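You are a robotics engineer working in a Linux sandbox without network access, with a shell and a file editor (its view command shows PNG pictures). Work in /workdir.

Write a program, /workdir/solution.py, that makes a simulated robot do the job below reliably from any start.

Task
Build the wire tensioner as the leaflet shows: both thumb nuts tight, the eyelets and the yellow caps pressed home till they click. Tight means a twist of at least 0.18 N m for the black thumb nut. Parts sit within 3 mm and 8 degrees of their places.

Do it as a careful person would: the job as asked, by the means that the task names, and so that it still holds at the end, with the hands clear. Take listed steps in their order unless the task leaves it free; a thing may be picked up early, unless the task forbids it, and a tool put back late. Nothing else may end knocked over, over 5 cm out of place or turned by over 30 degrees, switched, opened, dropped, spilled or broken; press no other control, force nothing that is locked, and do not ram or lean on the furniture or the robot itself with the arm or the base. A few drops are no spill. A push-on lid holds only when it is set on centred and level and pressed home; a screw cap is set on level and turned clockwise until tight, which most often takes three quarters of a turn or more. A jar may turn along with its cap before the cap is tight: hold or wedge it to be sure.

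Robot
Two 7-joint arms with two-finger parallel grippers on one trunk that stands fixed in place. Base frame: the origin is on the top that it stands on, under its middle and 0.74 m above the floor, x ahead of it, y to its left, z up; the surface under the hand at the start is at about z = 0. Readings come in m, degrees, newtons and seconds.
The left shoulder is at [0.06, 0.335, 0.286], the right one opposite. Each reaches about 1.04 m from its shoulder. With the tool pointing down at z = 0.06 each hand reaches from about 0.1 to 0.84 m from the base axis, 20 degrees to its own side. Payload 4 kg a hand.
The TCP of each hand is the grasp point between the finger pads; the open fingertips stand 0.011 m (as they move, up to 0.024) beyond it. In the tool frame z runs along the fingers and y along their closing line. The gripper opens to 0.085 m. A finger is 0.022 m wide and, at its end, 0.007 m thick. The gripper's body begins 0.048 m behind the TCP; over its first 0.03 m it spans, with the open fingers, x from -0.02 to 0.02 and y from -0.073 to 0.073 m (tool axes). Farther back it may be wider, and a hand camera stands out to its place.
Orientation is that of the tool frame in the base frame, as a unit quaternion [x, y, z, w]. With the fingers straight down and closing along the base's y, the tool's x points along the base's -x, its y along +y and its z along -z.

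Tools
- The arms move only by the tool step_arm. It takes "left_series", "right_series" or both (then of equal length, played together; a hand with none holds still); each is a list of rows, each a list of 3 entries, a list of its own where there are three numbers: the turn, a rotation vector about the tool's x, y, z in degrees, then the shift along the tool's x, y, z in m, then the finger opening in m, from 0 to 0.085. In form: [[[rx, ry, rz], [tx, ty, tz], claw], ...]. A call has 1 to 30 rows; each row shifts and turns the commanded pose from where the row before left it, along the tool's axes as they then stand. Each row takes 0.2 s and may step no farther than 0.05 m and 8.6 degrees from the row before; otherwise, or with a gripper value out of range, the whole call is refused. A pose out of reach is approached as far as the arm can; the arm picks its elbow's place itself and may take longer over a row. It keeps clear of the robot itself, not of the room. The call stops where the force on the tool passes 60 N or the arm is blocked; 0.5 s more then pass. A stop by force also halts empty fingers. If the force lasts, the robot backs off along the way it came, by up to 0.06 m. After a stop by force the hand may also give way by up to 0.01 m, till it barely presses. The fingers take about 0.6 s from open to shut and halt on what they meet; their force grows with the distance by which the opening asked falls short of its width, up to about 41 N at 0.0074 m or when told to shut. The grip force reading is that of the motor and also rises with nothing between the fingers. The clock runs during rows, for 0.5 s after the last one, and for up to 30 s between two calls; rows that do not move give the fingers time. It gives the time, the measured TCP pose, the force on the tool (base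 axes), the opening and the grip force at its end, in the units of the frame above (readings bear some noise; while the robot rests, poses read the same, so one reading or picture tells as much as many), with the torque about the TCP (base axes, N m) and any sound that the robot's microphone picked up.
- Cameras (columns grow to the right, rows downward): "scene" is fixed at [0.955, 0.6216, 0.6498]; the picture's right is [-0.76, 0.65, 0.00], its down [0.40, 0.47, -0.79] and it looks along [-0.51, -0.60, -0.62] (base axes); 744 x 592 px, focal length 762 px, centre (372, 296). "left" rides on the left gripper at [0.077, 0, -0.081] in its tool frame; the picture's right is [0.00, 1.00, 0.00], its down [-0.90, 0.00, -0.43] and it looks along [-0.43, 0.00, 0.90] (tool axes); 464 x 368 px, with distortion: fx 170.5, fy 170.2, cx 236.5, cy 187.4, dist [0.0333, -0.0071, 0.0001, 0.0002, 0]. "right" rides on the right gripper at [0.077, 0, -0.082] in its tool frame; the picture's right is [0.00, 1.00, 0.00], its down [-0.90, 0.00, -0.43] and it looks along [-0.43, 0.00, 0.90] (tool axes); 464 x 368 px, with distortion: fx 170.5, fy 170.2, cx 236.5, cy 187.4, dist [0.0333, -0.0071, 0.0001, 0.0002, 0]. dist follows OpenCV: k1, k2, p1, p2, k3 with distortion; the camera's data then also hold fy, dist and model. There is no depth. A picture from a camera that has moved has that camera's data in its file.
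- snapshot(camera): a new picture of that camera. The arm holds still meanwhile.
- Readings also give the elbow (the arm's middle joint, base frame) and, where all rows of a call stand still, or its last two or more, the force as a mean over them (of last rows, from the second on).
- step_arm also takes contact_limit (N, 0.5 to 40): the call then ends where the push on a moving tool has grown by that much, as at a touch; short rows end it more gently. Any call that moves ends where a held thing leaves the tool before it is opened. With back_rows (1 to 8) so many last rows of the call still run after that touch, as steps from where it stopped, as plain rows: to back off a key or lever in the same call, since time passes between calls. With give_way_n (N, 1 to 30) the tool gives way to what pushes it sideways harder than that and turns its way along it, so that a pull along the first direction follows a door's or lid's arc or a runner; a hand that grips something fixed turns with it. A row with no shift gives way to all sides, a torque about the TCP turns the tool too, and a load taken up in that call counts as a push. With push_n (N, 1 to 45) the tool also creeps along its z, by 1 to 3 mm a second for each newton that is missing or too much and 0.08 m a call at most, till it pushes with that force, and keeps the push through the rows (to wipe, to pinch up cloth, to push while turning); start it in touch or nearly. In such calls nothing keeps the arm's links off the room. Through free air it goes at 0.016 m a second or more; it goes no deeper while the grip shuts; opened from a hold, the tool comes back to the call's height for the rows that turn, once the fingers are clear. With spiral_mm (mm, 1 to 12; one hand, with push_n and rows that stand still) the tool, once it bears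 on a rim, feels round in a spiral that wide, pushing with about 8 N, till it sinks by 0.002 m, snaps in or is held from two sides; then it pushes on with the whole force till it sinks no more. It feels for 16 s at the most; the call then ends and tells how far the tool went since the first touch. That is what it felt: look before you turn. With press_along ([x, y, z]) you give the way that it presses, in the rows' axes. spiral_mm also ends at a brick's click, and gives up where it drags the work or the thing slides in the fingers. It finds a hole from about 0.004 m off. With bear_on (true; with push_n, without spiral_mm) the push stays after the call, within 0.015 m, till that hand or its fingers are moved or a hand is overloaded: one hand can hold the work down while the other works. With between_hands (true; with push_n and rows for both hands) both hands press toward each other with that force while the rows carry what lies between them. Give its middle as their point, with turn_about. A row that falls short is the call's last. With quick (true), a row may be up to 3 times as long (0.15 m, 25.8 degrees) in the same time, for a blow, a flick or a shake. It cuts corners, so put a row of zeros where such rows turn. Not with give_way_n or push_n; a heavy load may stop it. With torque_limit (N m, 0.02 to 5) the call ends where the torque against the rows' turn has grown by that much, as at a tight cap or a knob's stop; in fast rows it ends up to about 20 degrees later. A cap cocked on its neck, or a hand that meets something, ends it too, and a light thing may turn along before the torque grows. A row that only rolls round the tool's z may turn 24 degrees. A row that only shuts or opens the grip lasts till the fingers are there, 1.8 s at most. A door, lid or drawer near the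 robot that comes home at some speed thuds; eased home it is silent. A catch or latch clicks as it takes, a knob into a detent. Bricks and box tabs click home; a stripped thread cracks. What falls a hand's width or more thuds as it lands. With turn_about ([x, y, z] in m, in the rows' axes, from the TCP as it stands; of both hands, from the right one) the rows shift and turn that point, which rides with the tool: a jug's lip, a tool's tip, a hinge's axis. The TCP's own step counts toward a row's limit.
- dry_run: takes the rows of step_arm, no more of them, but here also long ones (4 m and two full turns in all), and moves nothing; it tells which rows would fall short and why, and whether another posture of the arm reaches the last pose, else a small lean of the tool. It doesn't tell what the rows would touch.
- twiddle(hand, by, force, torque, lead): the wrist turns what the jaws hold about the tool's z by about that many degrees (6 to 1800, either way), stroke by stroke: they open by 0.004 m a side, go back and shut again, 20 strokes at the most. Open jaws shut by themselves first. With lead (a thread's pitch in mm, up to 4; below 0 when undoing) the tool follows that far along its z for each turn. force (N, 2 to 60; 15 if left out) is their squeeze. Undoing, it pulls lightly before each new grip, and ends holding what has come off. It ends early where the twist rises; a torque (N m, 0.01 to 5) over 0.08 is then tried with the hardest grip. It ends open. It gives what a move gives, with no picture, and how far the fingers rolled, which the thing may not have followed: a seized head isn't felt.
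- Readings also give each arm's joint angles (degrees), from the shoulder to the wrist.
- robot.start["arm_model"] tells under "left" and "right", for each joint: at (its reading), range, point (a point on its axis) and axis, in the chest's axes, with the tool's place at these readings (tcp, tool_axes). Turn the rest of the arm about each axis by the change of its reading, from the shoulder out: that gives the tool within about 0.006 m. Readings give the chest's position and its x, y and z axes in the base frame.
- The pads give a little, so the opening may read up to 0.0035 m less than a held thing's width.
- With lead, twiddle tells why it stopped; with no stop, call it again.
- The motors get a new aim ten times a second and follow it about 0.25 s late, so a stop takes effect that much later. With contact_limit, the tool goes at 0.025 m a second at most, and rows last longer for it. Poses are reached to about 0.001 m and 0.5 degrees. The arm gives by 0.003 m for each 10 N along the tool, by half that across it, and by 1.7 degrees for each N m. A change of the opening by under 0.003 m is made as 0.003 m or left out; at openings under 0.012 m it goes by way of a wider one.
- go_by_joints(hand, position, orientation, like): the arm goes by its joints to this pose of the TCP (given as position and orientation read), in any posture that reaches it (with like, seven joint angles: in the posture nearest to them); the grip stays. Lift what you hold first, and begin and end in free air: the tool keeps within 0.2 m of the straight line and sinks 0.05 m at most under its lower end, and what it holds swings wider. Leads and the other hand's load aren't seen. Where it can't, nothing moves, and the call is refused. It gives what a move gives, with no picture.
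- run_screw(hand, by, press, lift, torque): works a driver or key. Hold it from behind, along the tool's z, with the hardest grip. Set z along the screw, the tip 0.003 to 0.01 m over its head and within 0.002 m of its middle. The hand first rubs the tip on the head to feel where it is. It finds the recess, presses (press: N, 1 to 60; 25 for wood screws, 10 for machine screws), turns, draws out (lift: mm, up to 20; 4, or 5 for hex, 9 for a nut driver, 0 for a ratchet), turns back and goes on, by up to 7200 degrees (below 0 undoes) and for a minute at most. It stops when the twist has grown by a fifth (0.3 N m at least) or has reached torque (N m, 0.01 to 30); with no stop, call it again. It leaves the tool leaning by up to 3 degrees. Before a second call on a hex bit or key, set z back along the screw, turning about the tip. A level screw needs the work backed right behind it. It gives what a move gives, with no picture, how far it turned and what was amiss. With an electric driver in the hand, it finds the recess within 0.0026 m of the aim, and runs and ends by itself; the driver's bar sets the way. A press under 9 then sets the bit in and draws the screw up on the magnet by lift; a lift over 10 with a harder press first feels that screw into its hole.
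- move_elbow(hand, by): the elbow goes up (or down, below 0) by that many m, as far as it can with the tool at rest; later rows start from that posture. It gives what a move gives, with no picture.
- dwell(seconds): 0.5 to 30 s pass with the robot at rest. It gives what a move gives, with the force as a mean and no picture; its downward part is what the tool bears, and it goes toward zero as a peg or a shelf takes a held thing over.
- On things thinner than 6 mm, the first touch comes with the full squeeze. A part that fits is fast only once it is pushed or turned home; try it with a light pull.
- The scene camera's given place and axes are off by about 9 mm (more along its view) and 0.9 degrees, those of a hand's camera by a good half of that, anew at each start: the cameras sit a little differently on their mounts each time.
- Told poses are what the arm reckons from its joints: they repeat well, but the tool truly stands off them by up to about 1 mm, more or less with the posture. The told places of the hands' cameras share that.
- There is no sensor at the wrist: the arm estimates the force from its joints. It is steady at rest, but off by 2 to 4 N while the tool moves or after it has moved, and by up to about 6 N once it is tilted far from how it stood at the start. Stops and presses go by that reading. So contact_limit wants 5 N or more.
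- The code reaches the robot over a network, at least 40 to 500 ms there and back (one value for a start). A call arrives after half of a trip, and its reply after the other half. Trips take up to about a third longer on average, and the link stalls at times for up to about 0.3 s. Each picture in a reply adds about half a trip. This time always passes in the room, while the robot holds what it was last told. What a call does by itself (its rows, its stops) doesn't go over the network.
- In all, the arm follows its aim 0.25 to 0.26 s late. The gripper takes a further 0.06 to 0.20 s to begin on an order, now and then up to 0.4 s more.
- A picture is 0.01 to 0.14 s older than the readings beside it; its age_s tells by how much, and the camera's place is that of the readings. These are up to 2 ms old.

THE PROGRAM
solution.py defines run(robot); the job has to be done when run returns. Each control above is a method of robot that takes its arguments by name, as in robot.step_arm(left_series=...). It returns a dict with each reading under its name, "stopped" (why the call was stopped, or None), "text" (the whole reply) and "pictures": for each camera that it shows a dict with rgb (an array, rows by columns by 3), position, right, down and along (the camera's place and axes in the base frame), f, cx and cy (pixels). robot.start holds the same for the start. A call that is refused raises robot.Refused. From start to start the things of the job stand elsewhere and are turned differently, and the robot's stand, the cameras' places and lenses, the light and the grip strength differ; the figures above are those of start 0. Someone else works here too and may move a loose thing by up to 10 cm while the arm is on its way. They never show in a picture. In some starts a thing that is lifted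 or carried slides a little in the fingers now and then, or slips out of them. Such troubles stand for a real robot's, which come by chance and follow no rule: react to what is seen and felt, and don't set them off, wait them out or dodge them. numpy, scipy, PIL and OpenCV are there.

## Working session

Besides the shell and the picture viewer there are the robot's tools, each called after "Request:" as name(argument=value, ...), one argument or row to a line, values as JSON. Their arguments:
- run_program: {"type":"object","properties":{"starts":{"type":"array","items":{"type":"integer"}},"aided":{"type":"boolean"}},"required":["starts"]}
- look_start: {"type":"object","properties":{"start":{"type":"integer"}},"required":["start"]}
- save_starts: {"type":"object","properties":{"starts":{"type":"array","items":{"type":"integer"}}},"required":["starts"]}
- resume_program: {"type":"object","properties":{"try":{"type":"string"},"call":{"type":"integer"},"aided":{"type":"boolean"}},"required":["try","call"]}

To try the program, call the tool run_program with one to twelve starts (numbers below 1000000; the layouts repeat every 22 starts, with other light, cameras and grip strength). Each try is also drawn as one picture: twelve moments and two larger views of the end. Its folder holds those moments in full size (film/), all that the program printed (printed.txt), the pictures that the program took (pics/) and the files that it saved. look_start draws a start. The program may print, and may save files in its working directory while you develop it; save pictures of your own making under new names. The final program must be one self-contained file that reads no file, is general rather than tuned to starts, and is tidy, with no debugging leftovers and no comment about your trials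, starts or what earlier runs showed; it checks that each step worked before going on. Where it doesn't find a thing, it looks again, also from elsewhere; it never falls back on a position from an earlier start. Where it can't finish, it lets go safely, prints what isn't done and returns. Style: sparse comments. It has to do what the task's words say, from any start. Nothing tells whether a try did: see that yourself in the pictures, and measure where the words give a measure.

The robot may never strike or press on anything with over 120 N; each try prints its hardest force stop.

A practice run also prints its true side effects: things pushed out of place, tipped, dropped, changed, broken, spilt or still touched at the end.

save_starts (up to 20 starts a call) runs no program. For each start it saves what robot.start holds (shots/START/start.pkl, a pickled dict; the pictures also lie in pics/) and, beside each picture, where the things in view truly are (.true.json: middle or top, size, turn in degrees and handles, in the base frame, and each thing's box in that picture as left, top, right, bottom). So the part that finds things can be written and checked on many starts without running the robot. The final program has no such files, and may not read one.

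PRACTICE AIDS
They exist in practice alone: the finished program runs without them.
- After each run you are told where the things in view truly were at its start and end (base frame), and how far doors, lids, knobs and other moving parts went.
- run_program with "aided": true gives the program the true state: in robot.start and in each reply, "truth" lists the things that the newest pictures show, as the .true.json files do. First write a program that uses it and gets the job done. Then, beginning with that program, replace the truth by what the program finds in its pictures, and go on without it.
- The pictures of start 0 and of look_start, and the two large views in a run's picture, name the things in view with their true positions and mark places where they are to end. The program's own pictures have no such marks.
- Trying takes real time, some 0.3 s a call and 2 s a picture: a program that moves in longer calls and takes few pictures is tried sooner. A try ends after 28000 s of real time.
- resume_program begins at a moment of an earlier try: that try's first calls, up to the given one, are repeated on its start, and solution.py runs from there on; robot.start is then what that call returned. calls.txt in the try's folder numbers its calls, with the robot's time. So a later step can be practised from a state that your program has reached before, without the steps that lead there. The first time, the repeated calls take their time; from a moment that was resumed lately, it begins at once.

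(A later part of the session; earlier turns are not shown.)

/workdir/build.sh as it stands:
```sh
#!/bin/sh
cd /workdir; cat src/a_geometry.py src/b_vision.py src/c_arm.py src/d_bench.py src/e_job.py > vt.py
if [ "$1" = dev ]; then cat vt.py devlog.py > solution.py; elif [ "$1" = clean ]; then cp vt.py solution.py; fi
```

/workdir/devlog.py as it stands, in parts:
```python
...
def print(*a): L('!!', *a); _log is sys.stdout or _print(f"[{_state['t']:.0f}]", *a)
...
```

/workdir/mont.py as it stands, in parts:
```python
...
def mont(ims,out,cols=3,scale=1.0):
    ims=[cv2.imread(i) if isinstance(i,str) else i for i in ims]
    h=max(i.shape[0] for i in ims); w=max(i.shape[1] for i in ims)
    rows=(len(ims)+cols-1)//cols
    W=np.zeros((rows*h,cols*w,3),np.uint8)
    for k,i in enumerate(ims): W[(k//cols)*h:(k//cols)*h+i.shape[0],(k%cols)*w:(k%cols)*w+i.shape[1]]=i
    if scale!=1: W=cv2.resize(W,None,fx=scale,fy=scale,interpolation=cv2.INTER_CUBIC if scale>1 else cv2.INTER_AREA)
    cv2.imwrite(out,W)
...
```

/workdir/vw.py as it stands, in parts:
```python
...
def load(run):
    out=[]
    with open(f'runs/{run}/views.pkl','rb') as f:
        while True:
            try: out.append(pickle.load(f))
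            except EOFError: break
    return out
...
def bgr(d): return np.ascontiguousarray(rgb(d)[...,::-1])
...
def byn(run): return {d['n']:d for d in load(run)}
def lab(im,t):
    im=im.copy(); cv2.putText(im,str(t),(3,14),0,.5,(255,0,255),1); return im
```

```bash
cd /workdir; sed -n 330,640p src/e_job.py; cat devlog.py; cat vw.py; cat x2.py; cat ed.py
```

```text
            choices = kind.fitting if direct else kind.moving
            if direct and not bench.lies_free(thing):
                continue
            efforts = self.pilot.grip_efforts(arm, thing.pose @ kind.turns, choices, target=thing)
            efforts += (onward[arm] if direct else np.array([detour + grip.penalty for grip in choices]))[:, None]
            i, j = np.unravel_index(efforts.argmin(), efforts.shape)
            effort = efforts[i, j] + .4 * self.pilot.is_parked(arm) + thing.doubt
            if np.isfinite(effort):
                yield Pick(arm, thing, choices[i], kind.turns[j], direct, effort)

    def choose_pick(self, step):
        bench = self.bench
        if not bench.of_kind(step.kind):
            bench.unseen[:] = 1
            self.survey(lambda _: bench.of_kind(step.kind), (bench.plate if self.lost_at is None else self.lost_at)[:3, 3])
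        for bench.slack in (0., 3 * MM, 6 * MM):
            picks = list(self.picks(step))
            if picks:
                return min(picks, key=lambda pick: pick.effort)
        bench.things = [thing for thing in bench.things if thing.kind != step.kind]
        raise Retry(f'found no {step.kind} that can be taken and fitted')

    def take(self, pick):
        arm, thing, grip, bench = pick.arm, pick.thing, pick.grip, self.bench
        name, kind, planned = thing.kind, KINDS[thing.kind], pick.pose
        arm.claw = grip.opening
        self.pilot.travel(arm, approach(planned)[0])
        view = self.look(arm)
        if thing not in bench.things or thing.kind != name:
            self.lost_at = thing.pose
            raise Retry(f'the {name} is not where it was')
        thing.pose, support = fit([view], kind.outline, thing.pose, (1.5, 1.5) if thing in self.shown else (6, 3, 1.5),
                                  (0, 1) if kind.is_round else (0, 1, 5))
        if thing not in self.shown and support < .55:
            thing.kind = None
            raise Retry(f'that is no {name}')
        stops = approach(pick.pose)
        if (norm(turn(planned, pick.pose)) > 15 or pick.direct and not bench.lies_free(thing)
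                or np.isinf(self.pilot.effort(arm, stops[:, None], grip.opening, thing)[0])):
            raise Retry(f'the {name} needs another grip')
        self.pilot.travel(arm, *stops[1:])
        for _ in range(2):
            if not arm.is_at(stops[2]):
                arm.feel(stops[2])
        if not arm.is_at(stops[2]):
            self.pilot.shunned.append((arm.side, stops[2]))
            raise Retry(f'something is in the way of the fingers at the {name}')
        arm.set_claw(0)
        excess = (arm.opening - grip.width) / MM
        soft = -24 < excess < -3.5
        if name in LOOKALIKE and (soft or abs(excess) < 3.5):
            thing.kind, thing.felt = 'pad' if soft else 'disc', True
        elif not -3.5 < excess < 2:
            thing.doubt += 1
            self.pilot.shunned.append((arm.side, stops[2]))
            arm.set_claw(grip.opening)
            raise Retry(f'the fingers missed the {name}')
        if thing.kind != name:
            arm.set_claw(grip.opening)
            bench.sort_lookalikes()
            raise Retry(f'that is a {thing.kind}')
        in_hand = inv(grip.pose)
        in_hand[[0, 2], 3] = (inv(arm.pose) @ thing.pose @ pick.turn)[[0, 2], 3]
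        bench.things.remove(thing)
        arm.load = Load(name, grip, in_hand, arm.opening)
        if pick.direct:
            arm.load.pixels = arm.view().margin(kind, arm.pose @ in_hand)
        self.pilot.rise(arm)
        bench.slack = 0.

    def set_aside(self, arm, step):
        """Puts the held part on a free place from which it is easy to fit."""
        bench, pilot, load, kind = self.bench, self.pilot, arm.load, KINDS[arm.load.kind]
        onward = {hand: self.seat_efforts(hand, step, kind.fitting).min(1) for hand in self.arms}
        spots = bench.free_spots((kind.length / 2 + 25) * MM)
        reach = np.array([norm(spots - hand.chain.shoulder * (1, 1, 0), axis=1) for hand in self.arms])
        spots = spots[np.argsort((abs(reach - .5) ** 2).sum(0) * 10 + .3 * norm(spots - arm.pose[:3, 3], axis=1))]
        best_effort, best = np.inf, None
        for i, spot in enumerate(spots[::len(spots) // 40 + 1]):
            poses = frame(*spot, np.arange(0, 360, 15))
            down = pilot.grip_efforts(arm, poses, [load.grip])[0]
            again = np.min([(pilot.grip_efforts(hand, poses, kind.fitting) + onward[hand][:, None]).min(0)
                            + .4 * (hand is not arm) for hand in self.arms], axis=0)
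            efforts = down + np.minimum(again.min() if kind.is_round else again, 12 + i)
            if efforts.min() < best_effort:
                best_effort, best = efforts.min(), poses[efforts.argmin()]
            if best_effort < min(effort.min() for effort in onward.values()) + 2 + .15 * i:
                break
        if best is None:
            raise Retry(f'no free place for the {load.kind}')
        stops = approach(best @ inv(load.pose))
        pilot.travel(arm, stops[0])
        self.look(arm)
        if distance_to(bench.solids(), carry(best, kind.outline[:, :3])).min() < 10 * MM:
            raise Retry('the free place is taken')
        pilot.travel(arm, *stops[1:])
        for _ in range(2):
            if arm.pose[2, 3] > stops[2, 2, 3] + 3 * MM:
                arm.feel(raised(stops[2], -MM))
        arm.let_go()
        bench.things.append(Thing(load.kind, kind.colour, best, kind.prisms, .3, 1., 1., felt=True))
        arm.move(stops[1])
        pilot.travel(arm, stops[0])
        self.look(arm)

    # ---- fitting

    def thread_on(self, arm, step, seated):
        """Lowers the held part onto its post or into its slot, dabbing round for the hole where it stands on top."""
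        entry, rest = raised(seated, step.entry), raised(seated, step.rest)
        arm.move(raised(entry, 4 * MM), within=.4 * MM)
        if step.kind in SHALLOW:
            beside = arm.dab(entry @ frame(y=5 * MM))
            return arm.search(raised(entry, -beside), SHALLOW[step.kind], 30)
        for _ in range(6):
            arm.feel(raised(arm.aim, rest[2, 3] - arm.aim[2, 3] - 2 * MM))
            if arm.pose[2, 3] - rest[2, 3] < min(5 * MM, (step.entry - step.rest) / 2):
                return True
            level = raised(arm.aim, arm.pose[2, 3] - arm.aim[2, 3])
            if not arm.search(level, 1.3 * MM, 30 if level[2, 3] > entry[2, 3] - 4 * MM else 8):
                break
        return False

    def insert(self, arm, step):
        """Sets the held part in its place, and presses it home if it is one that clicks."""
        bench, kind = self.bench, KINDS[step.kind]
        efforts = self.seat_efforts(arm, step, [arm.load.grip])[0]
        if np.isinf(efforts.min()):
            raise Retry('the seat is out of reach with this grip')
        hold = kind.turns[efforts.argmin()] @ inv(arm.load.pose)
        self.pilot.look_down(arm, approach(bench.seat(step) @ hold, step)[0])
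        uncovered = self.follow_plate(arm).ground & arm.load.pixels
        if uncovered.sum() > 25 and self.slides[step] < 3:
            self.slides[step] += 1
            raise Retry(f'the {step.kind} has slid in the fingers')
        above, seated = approach(bench.seat(step) @ hold, step)
        self.pilot.travel(arm, above, seated)
        arm.clicked = False
        is_on = self.thread_on(arm, step, seated)
        if is_on and step.kind in CLICKING:
            arm.press(26, seated[2, 3] - 2 * MM)
            is_on = arm.clicked or arm.pose[2, 3] - seated[2, 3] < (step.entry + step.rest) / 2
        if not is_on:
            raise Retry(f'the {step.name} does not go on')
        arm.let_go()
        bench.fitted.append(step)
        arm.move(above)
        self.clicked += [step] * arm.clicked
        if not step.rest:
            self.confirm(arm, step)

    def write_off(self, step):
        self.bench.fitted.remove(step)
        self.lost_at = self.bench.seat(step)
        raise Retry(f'the {step.name} has not stayed on')

    def shows_on_seat(self, step, view):
        seat = self.bench.seat(step)
        pose, support = fit([view], KINDS[step.kind].outline, seat, (2, 1.5), (2,), any_tone=True)
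        return support > .4 and gap(pose, seat) < 4 * MM

    def confirm(self, arm, step):
        """Looks whether the part sits on its seat, in doubt also from elsewhere."""
        self.pilot.look_down(arm, arm.aim)
        if not (self.shows_on_seat(step, self.follow_plate(arm))
                or any(self.shows_on_seat(step, view) for view in self.views_of_plate(arm, self.bench.seat(step)))):
            self.write_off(step)

    def go_over(self, step, choices, whole_turn=False):
        """Brings an empty hand over a fitted part; returns it and its pose for work there."""
        upright = frame(yaw=np.arange(0, 360, 15))
        if step.kind == 'eyelet':
            upright = frame(pitch=-90) @ frame(6.5 * MM) @ upright
        options = []
        for arm, grip in product(self.arms, choices):
            efforts = self.pilot.grip_efforts(arm, self.bench.seat(step) @ upright, [grip], step)[0]
            efforts += grip.penalty + .4 * self.pilot.is_parked(arm) + 4 * whole_turn * np.isinf(efforts).mean()
            options.append((efforts.min(), arm, upright[efforts.argmin()] @ grip.pose))
        effort, arm, hold = min(options, key=lambda option: option[0])
        if np.isinf(effort):
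            raise Retry(f'the {step.name} is out of reach')
        arm.claw = choices[0].opening
        self.pilot.look_down(arm, approach(self.bench.seat(step) @ hold, step)[0])
        self.follow_plate(arm)
        above, seated = approach(self.bench.seat(step) @ hold, step)
        self.pilot.travel(arm, above, seated)
        return arm, seated

    def tighten(self, step):
        grip = KINDS['nut'].fitting[0]
        arm, seated = self.go_over(step, [grip], whole_turn=True)

        def level_with_nut():
            left_to_go = np.clip(step.rest - self.turned[step] / 360 * THREAD_PITCH * MM, 0, step.rest)
            arm.move(frame(*(raised(seated, left_to_go + MM) - arm.pose)[:3, 3]) @ arm.pose)

        def twiddle(by, **options):
            level_with_nut()
            reply = arm.call('twiddle', hand=arm.side, by=by, lead=np.sign(by) * THREAD_PITCH, **options)
            self.turned[step] += reply['fingers rolled']
            return 'torque' in (arm.stopped or '')

        level_with_nut()
        arm.set_claw(0)
        width = arm.opening
        arm.set_claw(grip.opening)
        if abs(width - grip.width) > 4 * MM:
            self.turned[step] = 0
            self.write_off(step)
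        tight = 0
        for call in range(8):
            tight = tight + 1 if twiddle(90 if tight else 800, torque=.3) else 0
            if tight == 2:
                break
            if tight and self.turned[step] < 360 and call < 2:
                # It binds at the top of the thread: back off and start anew.
                twiddle(-180)
                tight = 0
        arm.set_claw(grip.opening)
        arm.move(raised(arm.pose, .07))
        if tight < 2:
            raise Retry(f'the {step.name} is not tight')

    def push_home(self, step):
        """Presses a part that has not clicked with the shut fingertips."""
        top = 20 if step.kind == 'eyelet' else 14
        arm, seated = self.go_over(step, pushes(top))
        arm.set_claw(0)
        arm.clicked = False
        arm.feel(raised(seated, -MM))
        arm.press(52, seated[2, 3] - 5 * MM)
        depth = seated[2, 3] - arm.pose[2, 3]
        arm.move(raised(arm.pose, .06))
        if arm.clicked:
            self.clicked.append(step)
        elif depth > 3.5 * MM:
            self.write_off(step)

    def tidy_hands(self, step):
        """After a mishap: up, and rid of whatever is held."""
        for arm in self.arms:
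            if arm.has_lost_load():
                arm.load, self.lost_at = None, arm.pose
            self.pilot.rise(arm)
            if self.plate_moved and not self.pilot.is_parked(arm):
                self.find_plate_again(arm)
            if arm.load:
                self.set_aside(arm, step)

    def put_on(self, step):
        for _ in range(3):
            pick = self.choose_pick(step)
            self.take(pick)
            if pick.direct:
                self.tries[pick.arm, step] += 1
                return self.insert(pick.arm, step)
            self.set_aside(pick.arm, step)
        raise Retry(f'found no grip with which to fit the {step.name}')

    def attempt(self, step):
        self.bench.slack = 0.
        self.tidy_hands(step)
        if step not in self.bench.fitted:
            self.put_on(step)
        if step.kind == 'nut':
            self.tighten(step)
        for _ in range(3):
            if step.kind in CLICKING and step not in self.clicked:
                self.push_home(step)

    def finish(self):
        for arm in self.arms:
            if arm.load:
                with suppress(Retry):
                    self.tidy_hands(STEPS[len(self.bench.fitted)])
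            if arm.load:
                with suppress(Retry):
                    arm.feel(raised(arm.pose, -arm.pose[2, 3]))
                arm.let_go()
        for arm in self.arms:
            with suppress(Retry):
                if not self.pilot.is_parked(arm):
                    self.pilot.park(arm)


def persist(action, tries):
    for _ in range(tries):
        try:
            action()
            return True
        except Retry as trouble:
            print(trouble)
    return False


def run(robot):
    builder = Builder(robot)
    left = list(STEPS)
    if persist(builder.get_bearings, 3):
        while left and persist(lambda: builder.attempt(left[0]), 16):
            left.pop(0)
    builder.finish()
    left = [step for step in STEPS if step in left or step.kind in CLICKING and step not in builder.clicked]
    print('not done: ' + ', '.join(step.name for step in left) if left else 'the tensioner is built')


# ---- development log
import sys, time, functools, os, pickle, traceback
_log = open('log.txt','w',buffering=1)
_state = {'t': 0, 'n': 0, 't0': time.time(), 'views': [], 'truth': None}
_print = print
def L(*a): _print(f"[{_state['n']} {_state['t']:.0f}s]", *a, file=_log)
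def print(*a): L('!!', *a); _log is sys.stdout or _print(f"[{_state['t']:.0f}]", *a)
def P(T): return f"({T[0,3]*1e3:.1f},{T[1,3]*1e3:.1f},{T[2,3]*1e3:.1f} y{yaw_of(T):.1f})"
def TP(T): return f"({T[0,3]*1e3:.0f},{T[1,3]*1e3:.0f},{T[2,3]*1e3:.0f} h{yaw_of(T):.0f} t{np.degrees(np.arcsin(T[2,0])):.0f})"
def wrap(cls, name, before=None, after=None):
    f = getattr(cls, name)
    @functools.wraps(f)
    def g(*a, **k):
        if before: before(*a, **k)
        r = f(*a, **k)
        if after: after(r, *a, **k)
        return r
    setattr(cls, name, g)
def _call(r, arm, control, **k):
    _state['t'] = r['time']; _state['n'] += 1
    if r.get('truth'): _state['truth'] = r['truth']
    extra = [x[:150] for x in r['text'].split('\n') if x and not (control == 'move_elbow' and 'reach' in x) and not x.startswith(('left_', 'right_', 'time', 'chest', 'left joints', 'right joints'))]
    _press.append((arm.pose[2, 3], arm.force[2]))
    extra = [x for x in extra if 'changed by as much' not in x]
    if extra or control != 'step_arm' or abs(arm.force[2]) > 40:
        L('   ', control, {a: b for a, b in k.items() if a in ('contact_limit', 'push_n', 'by')}, P(arm.pose), 'F', r[arm.side + '_ft_force'], 'op', arm.opening, 'q', np.degrees(arm.joints).round().astype(int).tolist() if control != 'step_arm' or any('reach' in e for e in extra) else '', [e.replace('the force on the tool changed by as much as was asked', 'TOUCH').split('; the comm')[0] for e in extra])
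wrap(Arm, 'call', after=_call)
wrap(Arm, 'allows', after=lambda r, arm, poses: r or L('    dry run refused', TP(poses[-1]), arm.robot.dry_run(**{arm.side + '_series': arm.rows(poses[::-(len(poses) // 31 + 1)][::-1])})['text'][:260]))
wrap(Pilot, 'fly', after=lambda r, s, arm, *a: L('  flew', arm.side, TP(arm.pose), np.degrees(arm.joints).round().astype(int).tolist()))
wrap(Builder, 'attempt', before=lambda s, step: L('STEP', step.name, 'real', round(time.time() - _state['t0'])))
wrap(Builder, 'choose_pick', after=lambda p, s, step: L('  pick', p.arm.side, p.thing.kind, P(p.thing.pose), TP(p.pose), 'direct' if p.direct else 'aside', f'e{p.effort:.1f} s{p.thing.support:.2f} w{p.thing.whiteness:.2f}'))
wrap(Builder, 'take', after=lambda r, s, p: L('  took', P(p.thing.pose), f's{p.thing.support:.2f} op {p.arm.opening*1e3:.1f}', 'in hand', ((p.arm.load.pose - inv(p.grip.pose))[:3, 3] * 1e3).round(1)))
_dabs = []
wrap(Arm, 'dab', after=lambda r, arm, place: _dabs.append(f"{(arm.pose - _state['seated'])[0,3]*1e3:.1f},{(arm.pose - _state['seated'])[1,3]*1e3:.1f}:{r*1e3:.1f}/{arm.force[2]:.0f}"))
wrap(Arm, 'search', after=lambda r, arm, *a: (L('    search', r, ' '.join(_dabs)), _dabs.clear()))
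wrap(Builder, 'thread_on', before=lambda s, arm, step, seated: _state.update(seated=seated), after=lambda r, s, arm, step, seated: L('    threaded', r, ((arm.pose - seated)[:3, 3] * 1e3).round(1), 'rest', step.rest * 1e3, 'entry', round(step.entry * 1e3, 1)))
wrap(Arm, 'feel', after=lambda r, arm, goal: L('    feel', 'touch' if arm.stopped else 'free', ((arm.pose - goal)[:3, 3] * 1e3).round(1), 'F', arm.force[2]))
_press = []
wrap(Arm, 'press', before=lambda arm, *a: _press.clear(), after=lambda r, arm, force, floor: L('    press', force, arm.clicked, ' '.join(f'{(z - floor) * 1e3:.1f}/{f:.0f}' for z, f in _press)))
def _height(s, step, view):
    seat = s.bench.seat(step); pose, support = fit([view], KINDS[step.kind].outline, seat, (2, 1.5), (2,), any_tone=True)
    return f'{(pose - seat)[2, 3] * 1e3:.1f}({support:.2f})'
wrap(Builder, 'shows_on_seat', after=lambda r, s, step, v: L('    height', _height(s, step, v) + ('' if r else '!')))
wrap(Builder, 'follow_plate', after=lambda r, s, arm: L('    plate', P(s.bench.plate), _true_plate(), 'uncovered', (r.ground & arm.load.pixels).sum() if arm.load else '', 'lever', P(inv(LEVER_SEAT) @ s.bench.lever) if s.bench.lever is not LEVER_SEAT else ''))
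wrap(Builder, 'locate_plate', after=lambda r, s, arm, *a, **k: L('  located', len(r), P(s.bench.plate), (arm.mount[:3] * 1e3).round(1), np.degrees(arm.mount[3:]).round(2)))
wrap(Builder, 'get_bearings', after=lambda r, s: L('BEARINGS', s.bench.leaflet is not None and P(s.bench.leaflet), '; '.join(f'{t.kind or t.colour} {t.pose[0,3]*1e3:.0f},{t.pose[1,3]*1e3:.0f}' for t in s.bench.things)))
wrap(Builder, 'set_aside', after=lambda r, s, arm, step: L('  aside', TP(arm.pose)))
wrap(Arm, 'let_go', before=lambda arm: L('    let go, part at', P(arm.pose @ arm.load.pose)))

def _true_plate(): return [(t['centre'][:2], t['yaw']) for t in _state['truth'] or () if 'plate' in t['name']]
def _view(arm):
    r = arm.robot.snapshot(camera=arm.side); _state['n'] += 1; _state['truth'] = r.get('truth')
    if _log is not sys.stdout:
        p = dict(r['pictures'][arm.side]); p['rgb'] = cv2.imencode('.png', p['rgb'])[1]
        with open('views.pkl', 'ab') as f: pickle.dump(dict(n=_state['n'], side=arm.side, picture=p, mount=arm.mount, pose=arm.pose, load=arm.load and (arm.load.kind, arm.load.pose), truth=r.get('truth'), where=[s.name for s in traceback.extract_stack()[-12:] if s.name != 'g']), f)
    return View(r['pictures'][arm.side], arm.mount)
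Arm.view = _view
wrap(Builder, 'scene', after=lambda r, s: _state.update(n=_state['n'] + 1))
import pickle,cv2,numpy as np,vt
from mont import mont
def load(run):
    out=[]
    with open(f'runs/{run}/views.pkl','rb') as f:
        while True:
            try: out.append(pickle.load(f))
            except EOFError: break
    return out
def rgb(d): return cv2.imdecode(d["picture"]["rgb"],1)
def bgr(d): return np.ascontiguousarray(rgb(d)[...,::-1])
def view(d,mount=None): return vt.View(dict(d['picture'],rgb=rgb(d)),d['mount'] if mount is None else mount)
def byn(run): return {d['n']:d for d in load(run)}
def lab(im,t):
    im=im.copy(); cv2.putText(im,str(t),(3,14),0,.5,(255,0,255),1); return im

def run(robot):
    B = Builder(robot); B.get_bearings(); b = B.bench; rng = np.random.default_rng(int(b.plate[0, 3] * 1e4))
    order = [12, 12, 12, 0, 0, 7, 7, 9, 10, 10, 2, 3, 6, 12, 12, 0]
    for k, i in enumerate(order):
        step = STEPS[i]
        try:
            picks = [p for p in B.picks(step) if p.thing.support > .5 and not getattr(p.thing, 'used', 0)]
            if not picks: continue
            pick = min(picks, key=lambda p: p.effort - 2 * p.direct); arm = pick.arm; B.take(pick)
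            over = k % 2 == 0
            spots = b.free_spots(.05)
            spot = carry(b.plate, np.array([[rng.uniform(-.12, .12), rng.uniform(-.06, .06), 0]]))[0] if over else spots[np.argsort(norm(spots - arm.pose[:3, 3], axis=1))[rng.integers(min(10, len(spots)))]]
            goal = arm.pose.copy(); goal[:2, 3] = spot[:2]; goal[2, 3] += rng.uniform(0, .035)
            B.pilot.travel(arm, goal)
            a = rng.uniform(0, 6.3); d = frame(.025 * np.cos(a), .025 * np.sin(a))
            arm.play([inv(d) @ inv(d) @ goal], ) if False else arm.move(inv(d) @ inv(d) @ goal)
            op = arm.load.grip.opening; arm.load = None; arm.claw = op
            arm.play(line(arm.aim, d @ d @ goal, .025)); time.sleep(1)
            B.pilot.look_down(arm, raised(goal, -.03)); B.look(arm)
            for t in b.things:
                if gap(t.pose, frame(*spot)) < .12 and t.kind == step.kind: t.used = k < 12
            T = [t for t in _state['truth'] if t['name'].split()[-1].replace('arm', 'lever') == step.kind]
            t = min(T, key=lambda t: norm(np.subtract(t['centre'], spot))) if T else None
            _print(_state['n'], step.kind, 'plate' if over else 'table', t and (np.round(np.subtract(t['centre'], spot) * 1e3).tolist(), t.get('tilt')))
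        except Retry as e:
            _print('retry', step.kind, e)
            for arm in B.arms:
                if arm.load: arm.let_go()
                B.pilot.rise(arm)
    for arm in B.arms: B.views_of_plate(arm, b.plate)
G,V,A,B,J=[f'/workdir/src/{n}.py' for n in ('a_geometry','b_vision','c_arm','d_bench','e_job')]
def sub(path, old, new, count=1):
    s=open(path).read()
    assert s.count(old)==count, (s.count(old), path, old)
    open(path,'w').write(s.replace(old,new))
def cut(path, first, nxt, new):
    s=open(path).read(); a=s.index(first); b=s.index(nxt,a+1)
    open(path,'w').write(s[:a]+new+s[b:])
```

```bash
cd /workdir; ./build.sh dev; for s in 0 2 4 13; do echo == $s; cat runs/030_start$s/printed.txt | cut -c1-200 | head -30; done; grep -n -B6 -A2 "refused: row" runs/030_start4/log.txt | cut -c1-250 | head -50; cat mont.py
```

```text
== 0
37 cap plate ([12.0, 38.0, 19.0], 0)
49 cap table ([9.0, -0.0, 7.0], 0)
63 cap plate ([-34.0, -2.0, 19.0], 0)
74 eyelet table ([36.0, 33.0, 7.0], 90)
retry nut the right hand did not get there: out of reach
101 nut plate ([-2.0, 35.0, 20.0], 0)
114 lever table ([25.0, 38.0, 16.0], 0)
126 pulley plate ([19.0, 3.0, 18.0], 0)
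138 pulley table ([-6.0, -30.0, 6.0], 0)
150 disc plate ([-29.0, 4.0, 28.0], 0)
162 pad table ([21.0, -41.0, 5.0], 0)
173 wheel plate ([31.0, 13.0, 36.0], 8)
== 2
36 cap plate ([-17.0, -14.0, 19.0], 0)
48 cap table ([-145.0, 143.0, 7.0], 0)
63 cap plate ([40.0, 4.0, 19.0], 0)
78 eyelet table ([69.0, 99.0, 7.0], 90)
94 eyelet plate ([4.0, -38.0, 19.0], 90)
109 nut table ([-91.0, -31.0, 8.0], 0)
123 pulley plate ([44.0, 22.0, 18.0], 0)
135 disc plate ([-20.0, -25.0, 16.0], 0)
147 pad table ([-35.0, 1.0, 5.0], 0)
162 wheel plate ([-13.0, -63.0, 8.0], 0)
retry eyelet the eyelet slipped out of the fingers
== 4
38 cap plate ([28.0, 55.0, 20.0], 90)
50 cap table ([36.0, -19.0, 7.0], 0)
61 cap plate ([22.0, -79.0, 20.0], 90)
retry eyelet the eyelet needs another grip
75 eyelet plate ([58.0, 52.0, 19.0], 90)
retry nut no clear way for the right arm
99 nut plate ([-15.0, 38.0, 23.0], 46)
111 pulley plate ([32.0, -25.0, 19.0], 4)
retry pulley no clear way for the left arm
135 disc plate ([-36.0, 17.0, 16.0], 0)
retry pad step_arm was refused: row 1 steps farther than a row can; nothing moved
retry wheel step_arm was refused: row 1 steps farther than a row can; nothing moved
retry cap the right arm was held up: None
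158 cap plate ([2.0, 60.0, 20.0], 90)
169 eyelet table ([-13.0, 6.0, 7.0], 90)
== 13
36 cap plate ([-9.0, 39.0, 19.0], 180)
48 cap table ([9.0, -34.0, 7.0], 0)
60 cap plate ([36.0, -95.0, 8.0], 85)
71 eyelet table ([47.0, -1.0, 7.0], 90)
82 eyelet plate ([34.0, -57.0, 19.0], 90)
96 nut table ([37.0, 20.0, 8.0], 0)
108 nut plate ([25.0, -43.0, 20.0], 0)
121 pulley plate ([37.0, -27.0, 18.0], 180)
retry pulley no clear way for the left arm
144 disc plate ([34.0, 34.0, 16.0], 0)
156 pad table ([14.0, 27.0, 5.0], 0)
import sys,cv2,numpy as np
def mont(ims,out,cols=3,scale=1.0):
    ims=[cv2.imread(i) if isinstance(i,str) else i for i in ims]
    h=max(i.shape[0] for i in ims); w=max(i.shape[1] for i in ims)
    rows=(len(ims)+cols-1)//cols
    W=np.zeros((rows*h,cols*w,3),np.uint8)
    for k,i in enumerate(ims): W[(k//cols)*h:(k//cols)*h+i.shape[0],(k%cols)*w:(k%cols)*w+i.shape[1]]=i
    if scale!=1: W=cv2.resize(W,None,fx=scale,fy=scale,interpolation=cv2.INTER_CUBIC if scale>1 else cv2.INTER_AREA)
    cv2.imwrite(out,W)
if __name__=='__main__':
    mont(sys.argv[4:],sys.argv[1],int(sys.argv[2]),float(sys.argv[3]))
```

```bash
cd /workdir; grep -n -B8 -A3 "refused" runs/030_start4/calls.txt | cut -c1-220 | head -40; tail -40 runs/030_start4/log.txt | cut -c1-250
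cat > t_d1.py <<'E'
from vw import *
ims=[]
for s,ns in ((4,(38,61,158,99,111)),(13,(36,60,108,121)),(0,(150,173)),(2,(135,))):
    D=byn(f'030_start{s}')
    for n in ns: ims.append(lab(bgr(D[n]),f'{s}:{n}'))
mont(ims,'a.png',3,1.25)
E
python t_d1.py
```

```text
[114 209s]   flew left (122,-158,50 h-90 t0) [77, 43, -9, 96, 9, 42, 0]
[115 212s]     feel free [-0.3 -0.1 -0.1] F 0.7
[118 214s]   took (121.9,-157.1,0.0 y0.0) s1.00 op 31.9 in hand [-0.3  0.   0.1]
[118 214s]     let go, part at (121.3,-157.2,72.8 y-90.1)
[121 227s]   flew left (271,588,250 h50 t-0) [-16, 8, 40, 111, -6, 63, 8]
[123 234s]   flew right (188,206,104 h75 t0) [75, 44, -2, 80, 2, 56, -2]
[125 236s]   flew right (188,206,50 h75 t0) [75, 48, -2, 83, 2, 49, -3]
[126 239s]     feel free [ 0.1 -0.6 -1.2] F 1.9
[130 243s]   took (188.8,205.8,0.0 y0.0) s1.00 op 35.7 in hand [ 0.4  0.  -0.8]
[131 245s]   flew right (323,84,97 h75 t0) [56, 38, -3, 94, 2, 48, 16]
[134 250s]   flew right (324,87,122 h75 t0) [56, 36, -2, 92, 2, 52, 16]
[136 253s]   flew right (260,324,106 h75 t-0) [72, 64, -2, 37, 2, 80, 1]
[138 254s]   flew right (259,325,50 h75 t0) [72, 66, -2, 42, 2, 72, 2]
[139 257s]     feel free [-0.4  0.1  0.6] F 1.1
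[142 260s]   took (259.3,323.7,0.0 y0.0) s0.66 op 25.1 in hand [-0.6  0.   2.2]
[143 261s]   flew right (300,350,112 h75 t0) [70, 75, -2, 11, 2, 94, 4]
[145 264s]     step_arm {} (284.5,360.7,111.2 y74.7) F [0.4, 2.6, 2.7] op 0.0493 q [72, 78, 1, 2, -1, 99, 3] ['right hand out of reach, approached as far as the arm can: row 4 (row 4: joint 4 at its end (1 is at the shoulder); short by 0.011 m and 0.
[147 271s]   flew right (194,129,106 h45 t-0) [76, 36, 3, 96, -2, 48, -27]
[149 272s]   flew right (192,130,51 h45 t-0) [75, 41, 2, 99, -3, 40, -26]
[150 275s]     feel free [-0.1 -0.  -0.3] F 0.9
[153 278s]   took (192.5,129.8,0.0 y0.0) s0.66 op 15.5 in hand [-0.8  0.   0.3]
[154 280s]   flew right (346,-24,121 h45 t0) [50, 28, 4, 108, -2, 44, 0]
[157 285s]   flew right (345,-25,146 h45 t0) [49, 26, 3, 106, -2, 48, 0]
[159 288s]   flew right (302,56,116 h128 t-15) [59, 38, -12, 94, 23, 60, 46]
[161 290s]   flew right (309,46,64 h128 t-15) [59, 42, -10, 98, 26, 50, 43]
[162 293s]     feel free [-0.2  0.1  1.1] F 0.5
[164 297s]   took (309.7,43.9,12.0 y38.0) s0.80 op 40.0 in hand [-0.2  0.   1. ]
[165 299s]   flew right (300,225,135 h128 t-15) [68, 56, -12, 51, 22, 84, 48]
[167 302s]     step_arm {} (260.0,255.2,133.4 y128.0) F [1.3, 1.8, 2.2] op 0.0527 q  ['heard: thud']
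[168 305s]   flew right (298,225,159 h128 t0) [58, 49, -19, 62, 15, 72, 53]
[170 312s]   flew right (269,-588,251 h-50 t0) [-21, 7, 34, 111, -4, 63, 7]
[172 320s]   flew left (323,8,170 h-165 t0) [33, 26, -25, 104, 13, 53, 102]
[174 323s]   flew left (295,31,169 h-90 t-0) [45, 20, -8, 111, 4, 50, 34]
[176 326s]   flew left (263,9,169 h-15 t-0) [64, 20, 9, 111, -4, 50, -38]
[178 328s]   flew left (209,-24,149 h15 t20) [100, 25, 23, 114, 15, 45, -105]
[181 335s]   flew left (272,588,250 h50 t-0) [-8, 9, 49, 111, -7, 64, 10]
[183 343s]   flew right (326,-8,170 h165 t0) [30, 27, -29, 103, 15, 54, 100]
[185 346s]   flew right (294,-32,169 h90 t-0) [44, 20, -10, 111, 5, 50, 34]
[187 349s]   flew right (264,-9,170 h15 t-0) [61, 20, 5, 111, -2, 50, -40]
[189 352s]   flew right (209,22,148 h-15 t20) [98, 24, 20, 115, 17, 45, -106]
```

View /workdir/a.png

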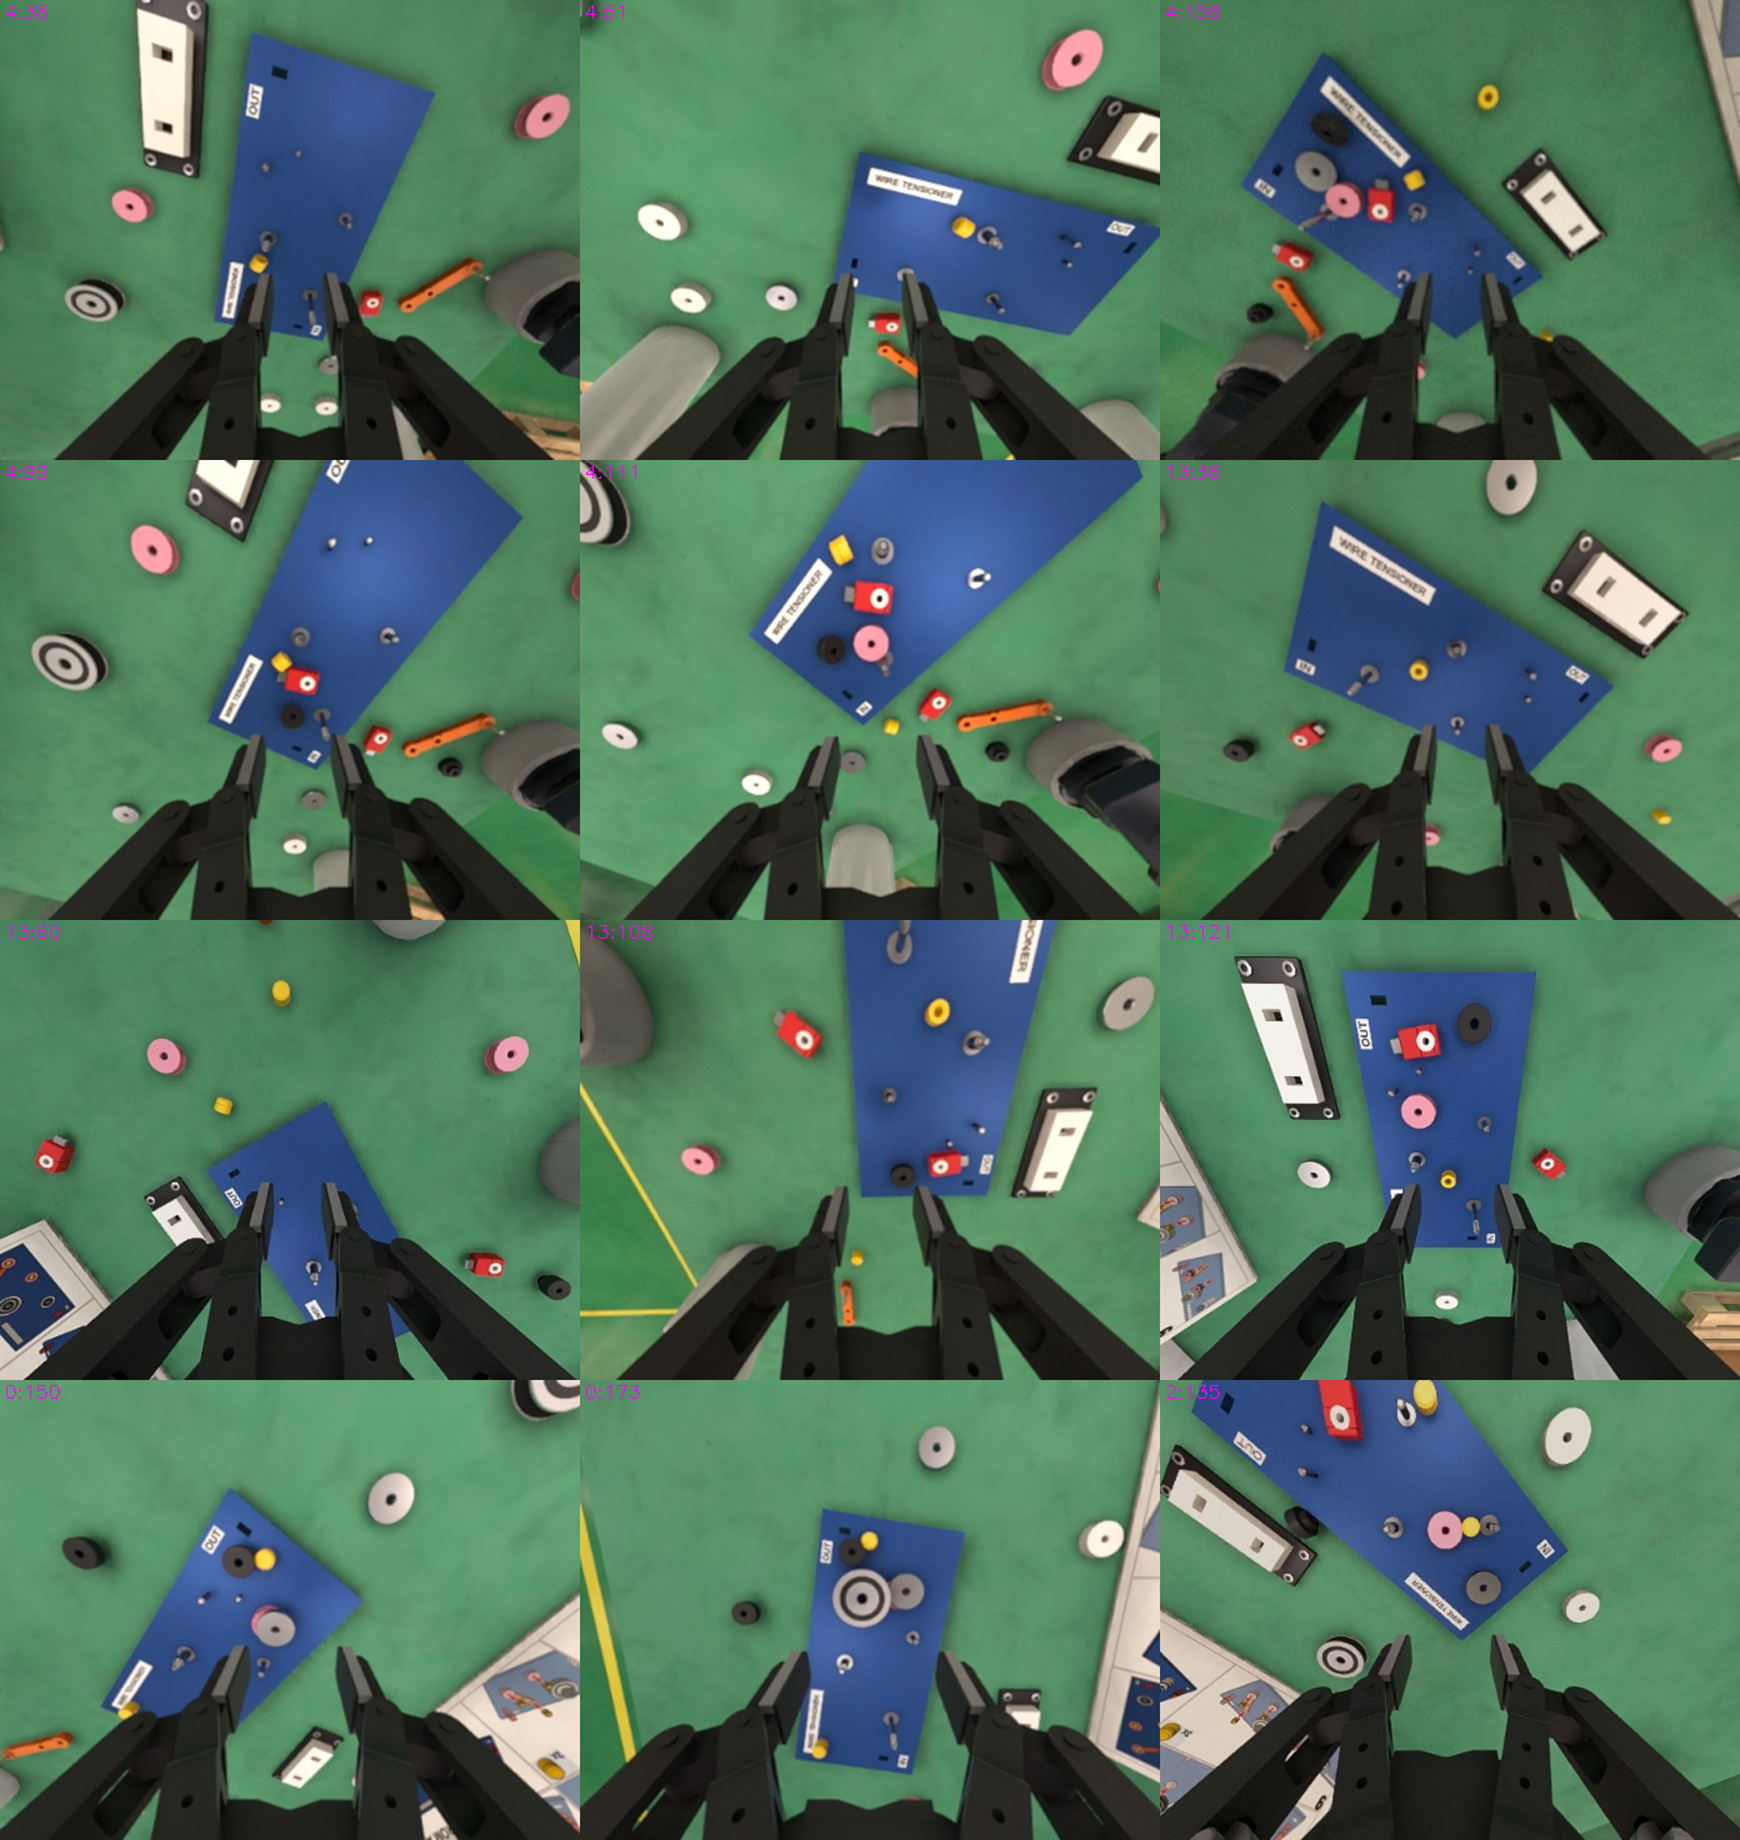

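```bash
cd /workdir; cat > t_det.py <<'E'
# detection of every true part near the camera, on the aided drop run
import sys,collections,time
from vw import *
from vt import *
def kind_of(name):
    n=name.lower()
    for k,w in (('eyelet','eyelet'),('disc','disc'),('pad','pad'),('wheel','wheel'),('nut','nut'),('lever','arm'),('pulley','pulley'),('cap','cap')):
        if w in n.split(): return k
if __name__=='__main__':
    D=load('030_start4'); print([ (t['name'],{k:v for k,v in t.items() if k!='name'}) for t in D[20]['truth']][:30])
E
python t_det.py; grep -l "slipped out" runs/*/log.txt; for f in $(grep -l "slipped out" runs/*/log.txt); do echo $f; grep -B4 "slipped out" $f | cut -c1-170; done
```

```text
[('tensioner plate', {'centre': [0.295, 0.0, 0.029], 'size': [0.3, 0.15, 0.058], 'yaw': -90.0, 'tilt': 0, 'foot_top_z': [0.0, 0.059]}), ('steel pressure disc', {'centre': [0.418, 0.365, 0.004], 'size': [0.036, 0.036, 0.008], 'yaw': -22.0, 'tilt': 0, 'foot_top_z': [0.0, 0.008]}), ('white wiper pad', {'centre': [0.163, 0.308, 0.005], 'size': [0.036, 0.036, 0.01], 'yaw': 61.0, 'tilt': 0, 'foot_top_z': [0.0, 0.01]}), ('white wiper pad', {'centre': [0.26, 0.324, 0.005], 'size': [0.036, 0.036, 0.01], 'yaw': 103.0, 'tilt': 0, 'foot_top_z': [0.0, 0.01]}), ('steel pressure disc', {'centre': [0.189, 0.206, 0.004], 'size': [0.036, 0.036, 0.008], 'yaw': -160.0, 'tilt': 0, 'foot_top_z': [0.0, 0.008]}), ('tension wheel', {'centre': [0.513, 0.15, 0.008], 'size': [0.056, 0.056, 0.016], 'yaw': 14.0, 'tilt': 0, 'foot_top_z': [0.0, 0.016]}), ('orange dancer arm', {'centre': [0.11, 0.028, 0.016], 'size': [0.103, 0.02, 0.032], 'yaw': -121.0, 'tilt': 0, 'foot_top_z': [0.0, 0.032]}), ('pink guide pulley', {'centre': [0.121, -0.157, 0.006], 'size': [0.032, 0.032, 0.012], 'yaw': 2.0, 'tilt':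 0, 'foot_top_z': [0.0, 0.012]}), ('pink guide pulley', {'centre': [0.465, 0.012, 0.006], 'size': [0.032, 0.032, 0.012], 'yaw': -53.0, 'tilt': 0, 'foot_top_z': [0.0, 0.012]}), ('black thumb nut', {'centre': [0.166, 0.145, 0.008], 'size': [0.026, 0.026, 0.016], 'yaw': -29.0, 'tilt': 0, 'foot_top_z': [0.0, 0.016]}), ('black thumb nut', {'centre': [0.366, -0.218, 0.008], 'size': [0.026, 0.026, 0.016], 'yaw': -117.0, 'tilt': 0, 'foot_top_z': [0.0, 0.016]}), ('yellow retaining cap', {'centre': [0.193, 0.129, 0.008], 'size': [0.016, 0.016, 0.014], 'yaw': 115.0, 'tilt': 90, 'foot_top_z': [-0.002, 0.017]}), ('yellow retaining cap', {'centre': [0.33, 0.041, 0.02], 'size': [0.016, 0.016, 0.014], 'yaw': -18.0, 'tilt': 89, 'foot_top_z': [0.009, 0.031]}), ('red wire eyelet', {'centre': [0.178, 0.078, 0.007], 'size': [0.013, 0.022, 0.04], 'yaw': 102.0, 'tilt': 90, 'foot_top_z': [0.0, 0.013]}), ('red wire eyelet', {'centre': [0.306, 0.049, 0.019], 'size': [0.013, 0.022, 0.04], 'yaw': -74.0, 'tilt': 90, 'foot_top_z': [0.012, 0.025]})]
runs/014_start2/log.txt
runs/014_start3/log.txt
runs/023_start3/log.txt
runs/028_start57/log.txt
runs/014_start2/log.txt
[87 155s]     step_arm {'contact_limit': 6} (767.1,-61.3,27.9 y-25.7) F [0.8, 0.8, -0.5] op 0.0352 q  []
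[89 156s]     load shift -0.40 s0.52
[90 157s]   took (768.6,-61.8,0.0 y154.3) s0.30 op 22.0 in hand [ 0.7  0.  -0. ]
[91 159s]     step_arm {} (536.1,-29.0,105.2 y18.6) F [-0.7, 0.8, -0.3] op 0.0 q  ['stopped in row 7 (left hand): the held thing left the tool']
[91 159s] !! the eyelet slipped out of the fingers
runs/014_start3/log.txt
[291 458s] !! the lower pad does not go on
[291 458s] STEP lower pad real 774
[293 463s]   flew right (376,225,107 h60 t0) [55, 56, -13, 56, 12, 70, -7]
[295 464s]     step_arm {} (376.3,225.9,50.4 y59.9) F [-1.4, -0.1, 1.5] op 0.0136 q  ['stopped in row 2 (right hand): the held thing left the tool']
[295 464s] !! the pad slipped out of the fingers
runs/023_start3/log.txt
[176 246s]   flew right (257,254,106 h75 t0) [72, 52, 1, 63, 0, 65, 4]
[178 248s]   flew right (257,255,49 h75 t0) [72, 56, 2, 66, -2, 59, 5]
[179 250s]     feel free [ 0.5  0.2 -0.6] F 2.4
[182 252s]     step_arm {} (256.6,255.0,96.2 y75.1) F [0.3, -0.2, 1.5] op 0.0 q  ['stopped in row 2 (right hand): the held thing left the tool']
[182 252s] !! the disc slipped out of the fingers
--
[185 257s]   flew right (249,256,106 h75 t0) [72, 52, 1, 63, -1, 65, 4]
[187 258s]   flew right (250,256,49 h75 t-0) [72, 56, 1, 66, -1, 59, 4]
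[188 261s]     feel free [-0.3 -0.5  0.5] F 3.0
[191 264s]     step_arm {} (249.8,256.1,97.3 y75.0) F [0.0, 0.9, 0.9] op 0.0 q  ['stopped in row 2 (right hand): the held thing left the tool']
[191 264s] !! the disc slipped out of the fingers
runs/028_start57/log.txt
[163 319s]   flew right (448,-14,49 h45 t0) [47, 44, 13, 95, -13, 43, 17]
[164 322s]     feel free [ 0.3 -1.1 -0.8] F 0.3
[167 326s]   took (447.6,-13.7,0.0 y0.0) s1.00 op 36.0 in hand [ 0.4  0.  -0.3]
[168 328s]     step_arm {} (316.4,22.2,132.4 y54.8) F [2.1, -0.1, 1.4] op 0.0 q  ['heard: thud', 'stopped in row 5 (right hand): the held thing left the tool']
[168 328s] !! the disc slipped out of the fingers
```

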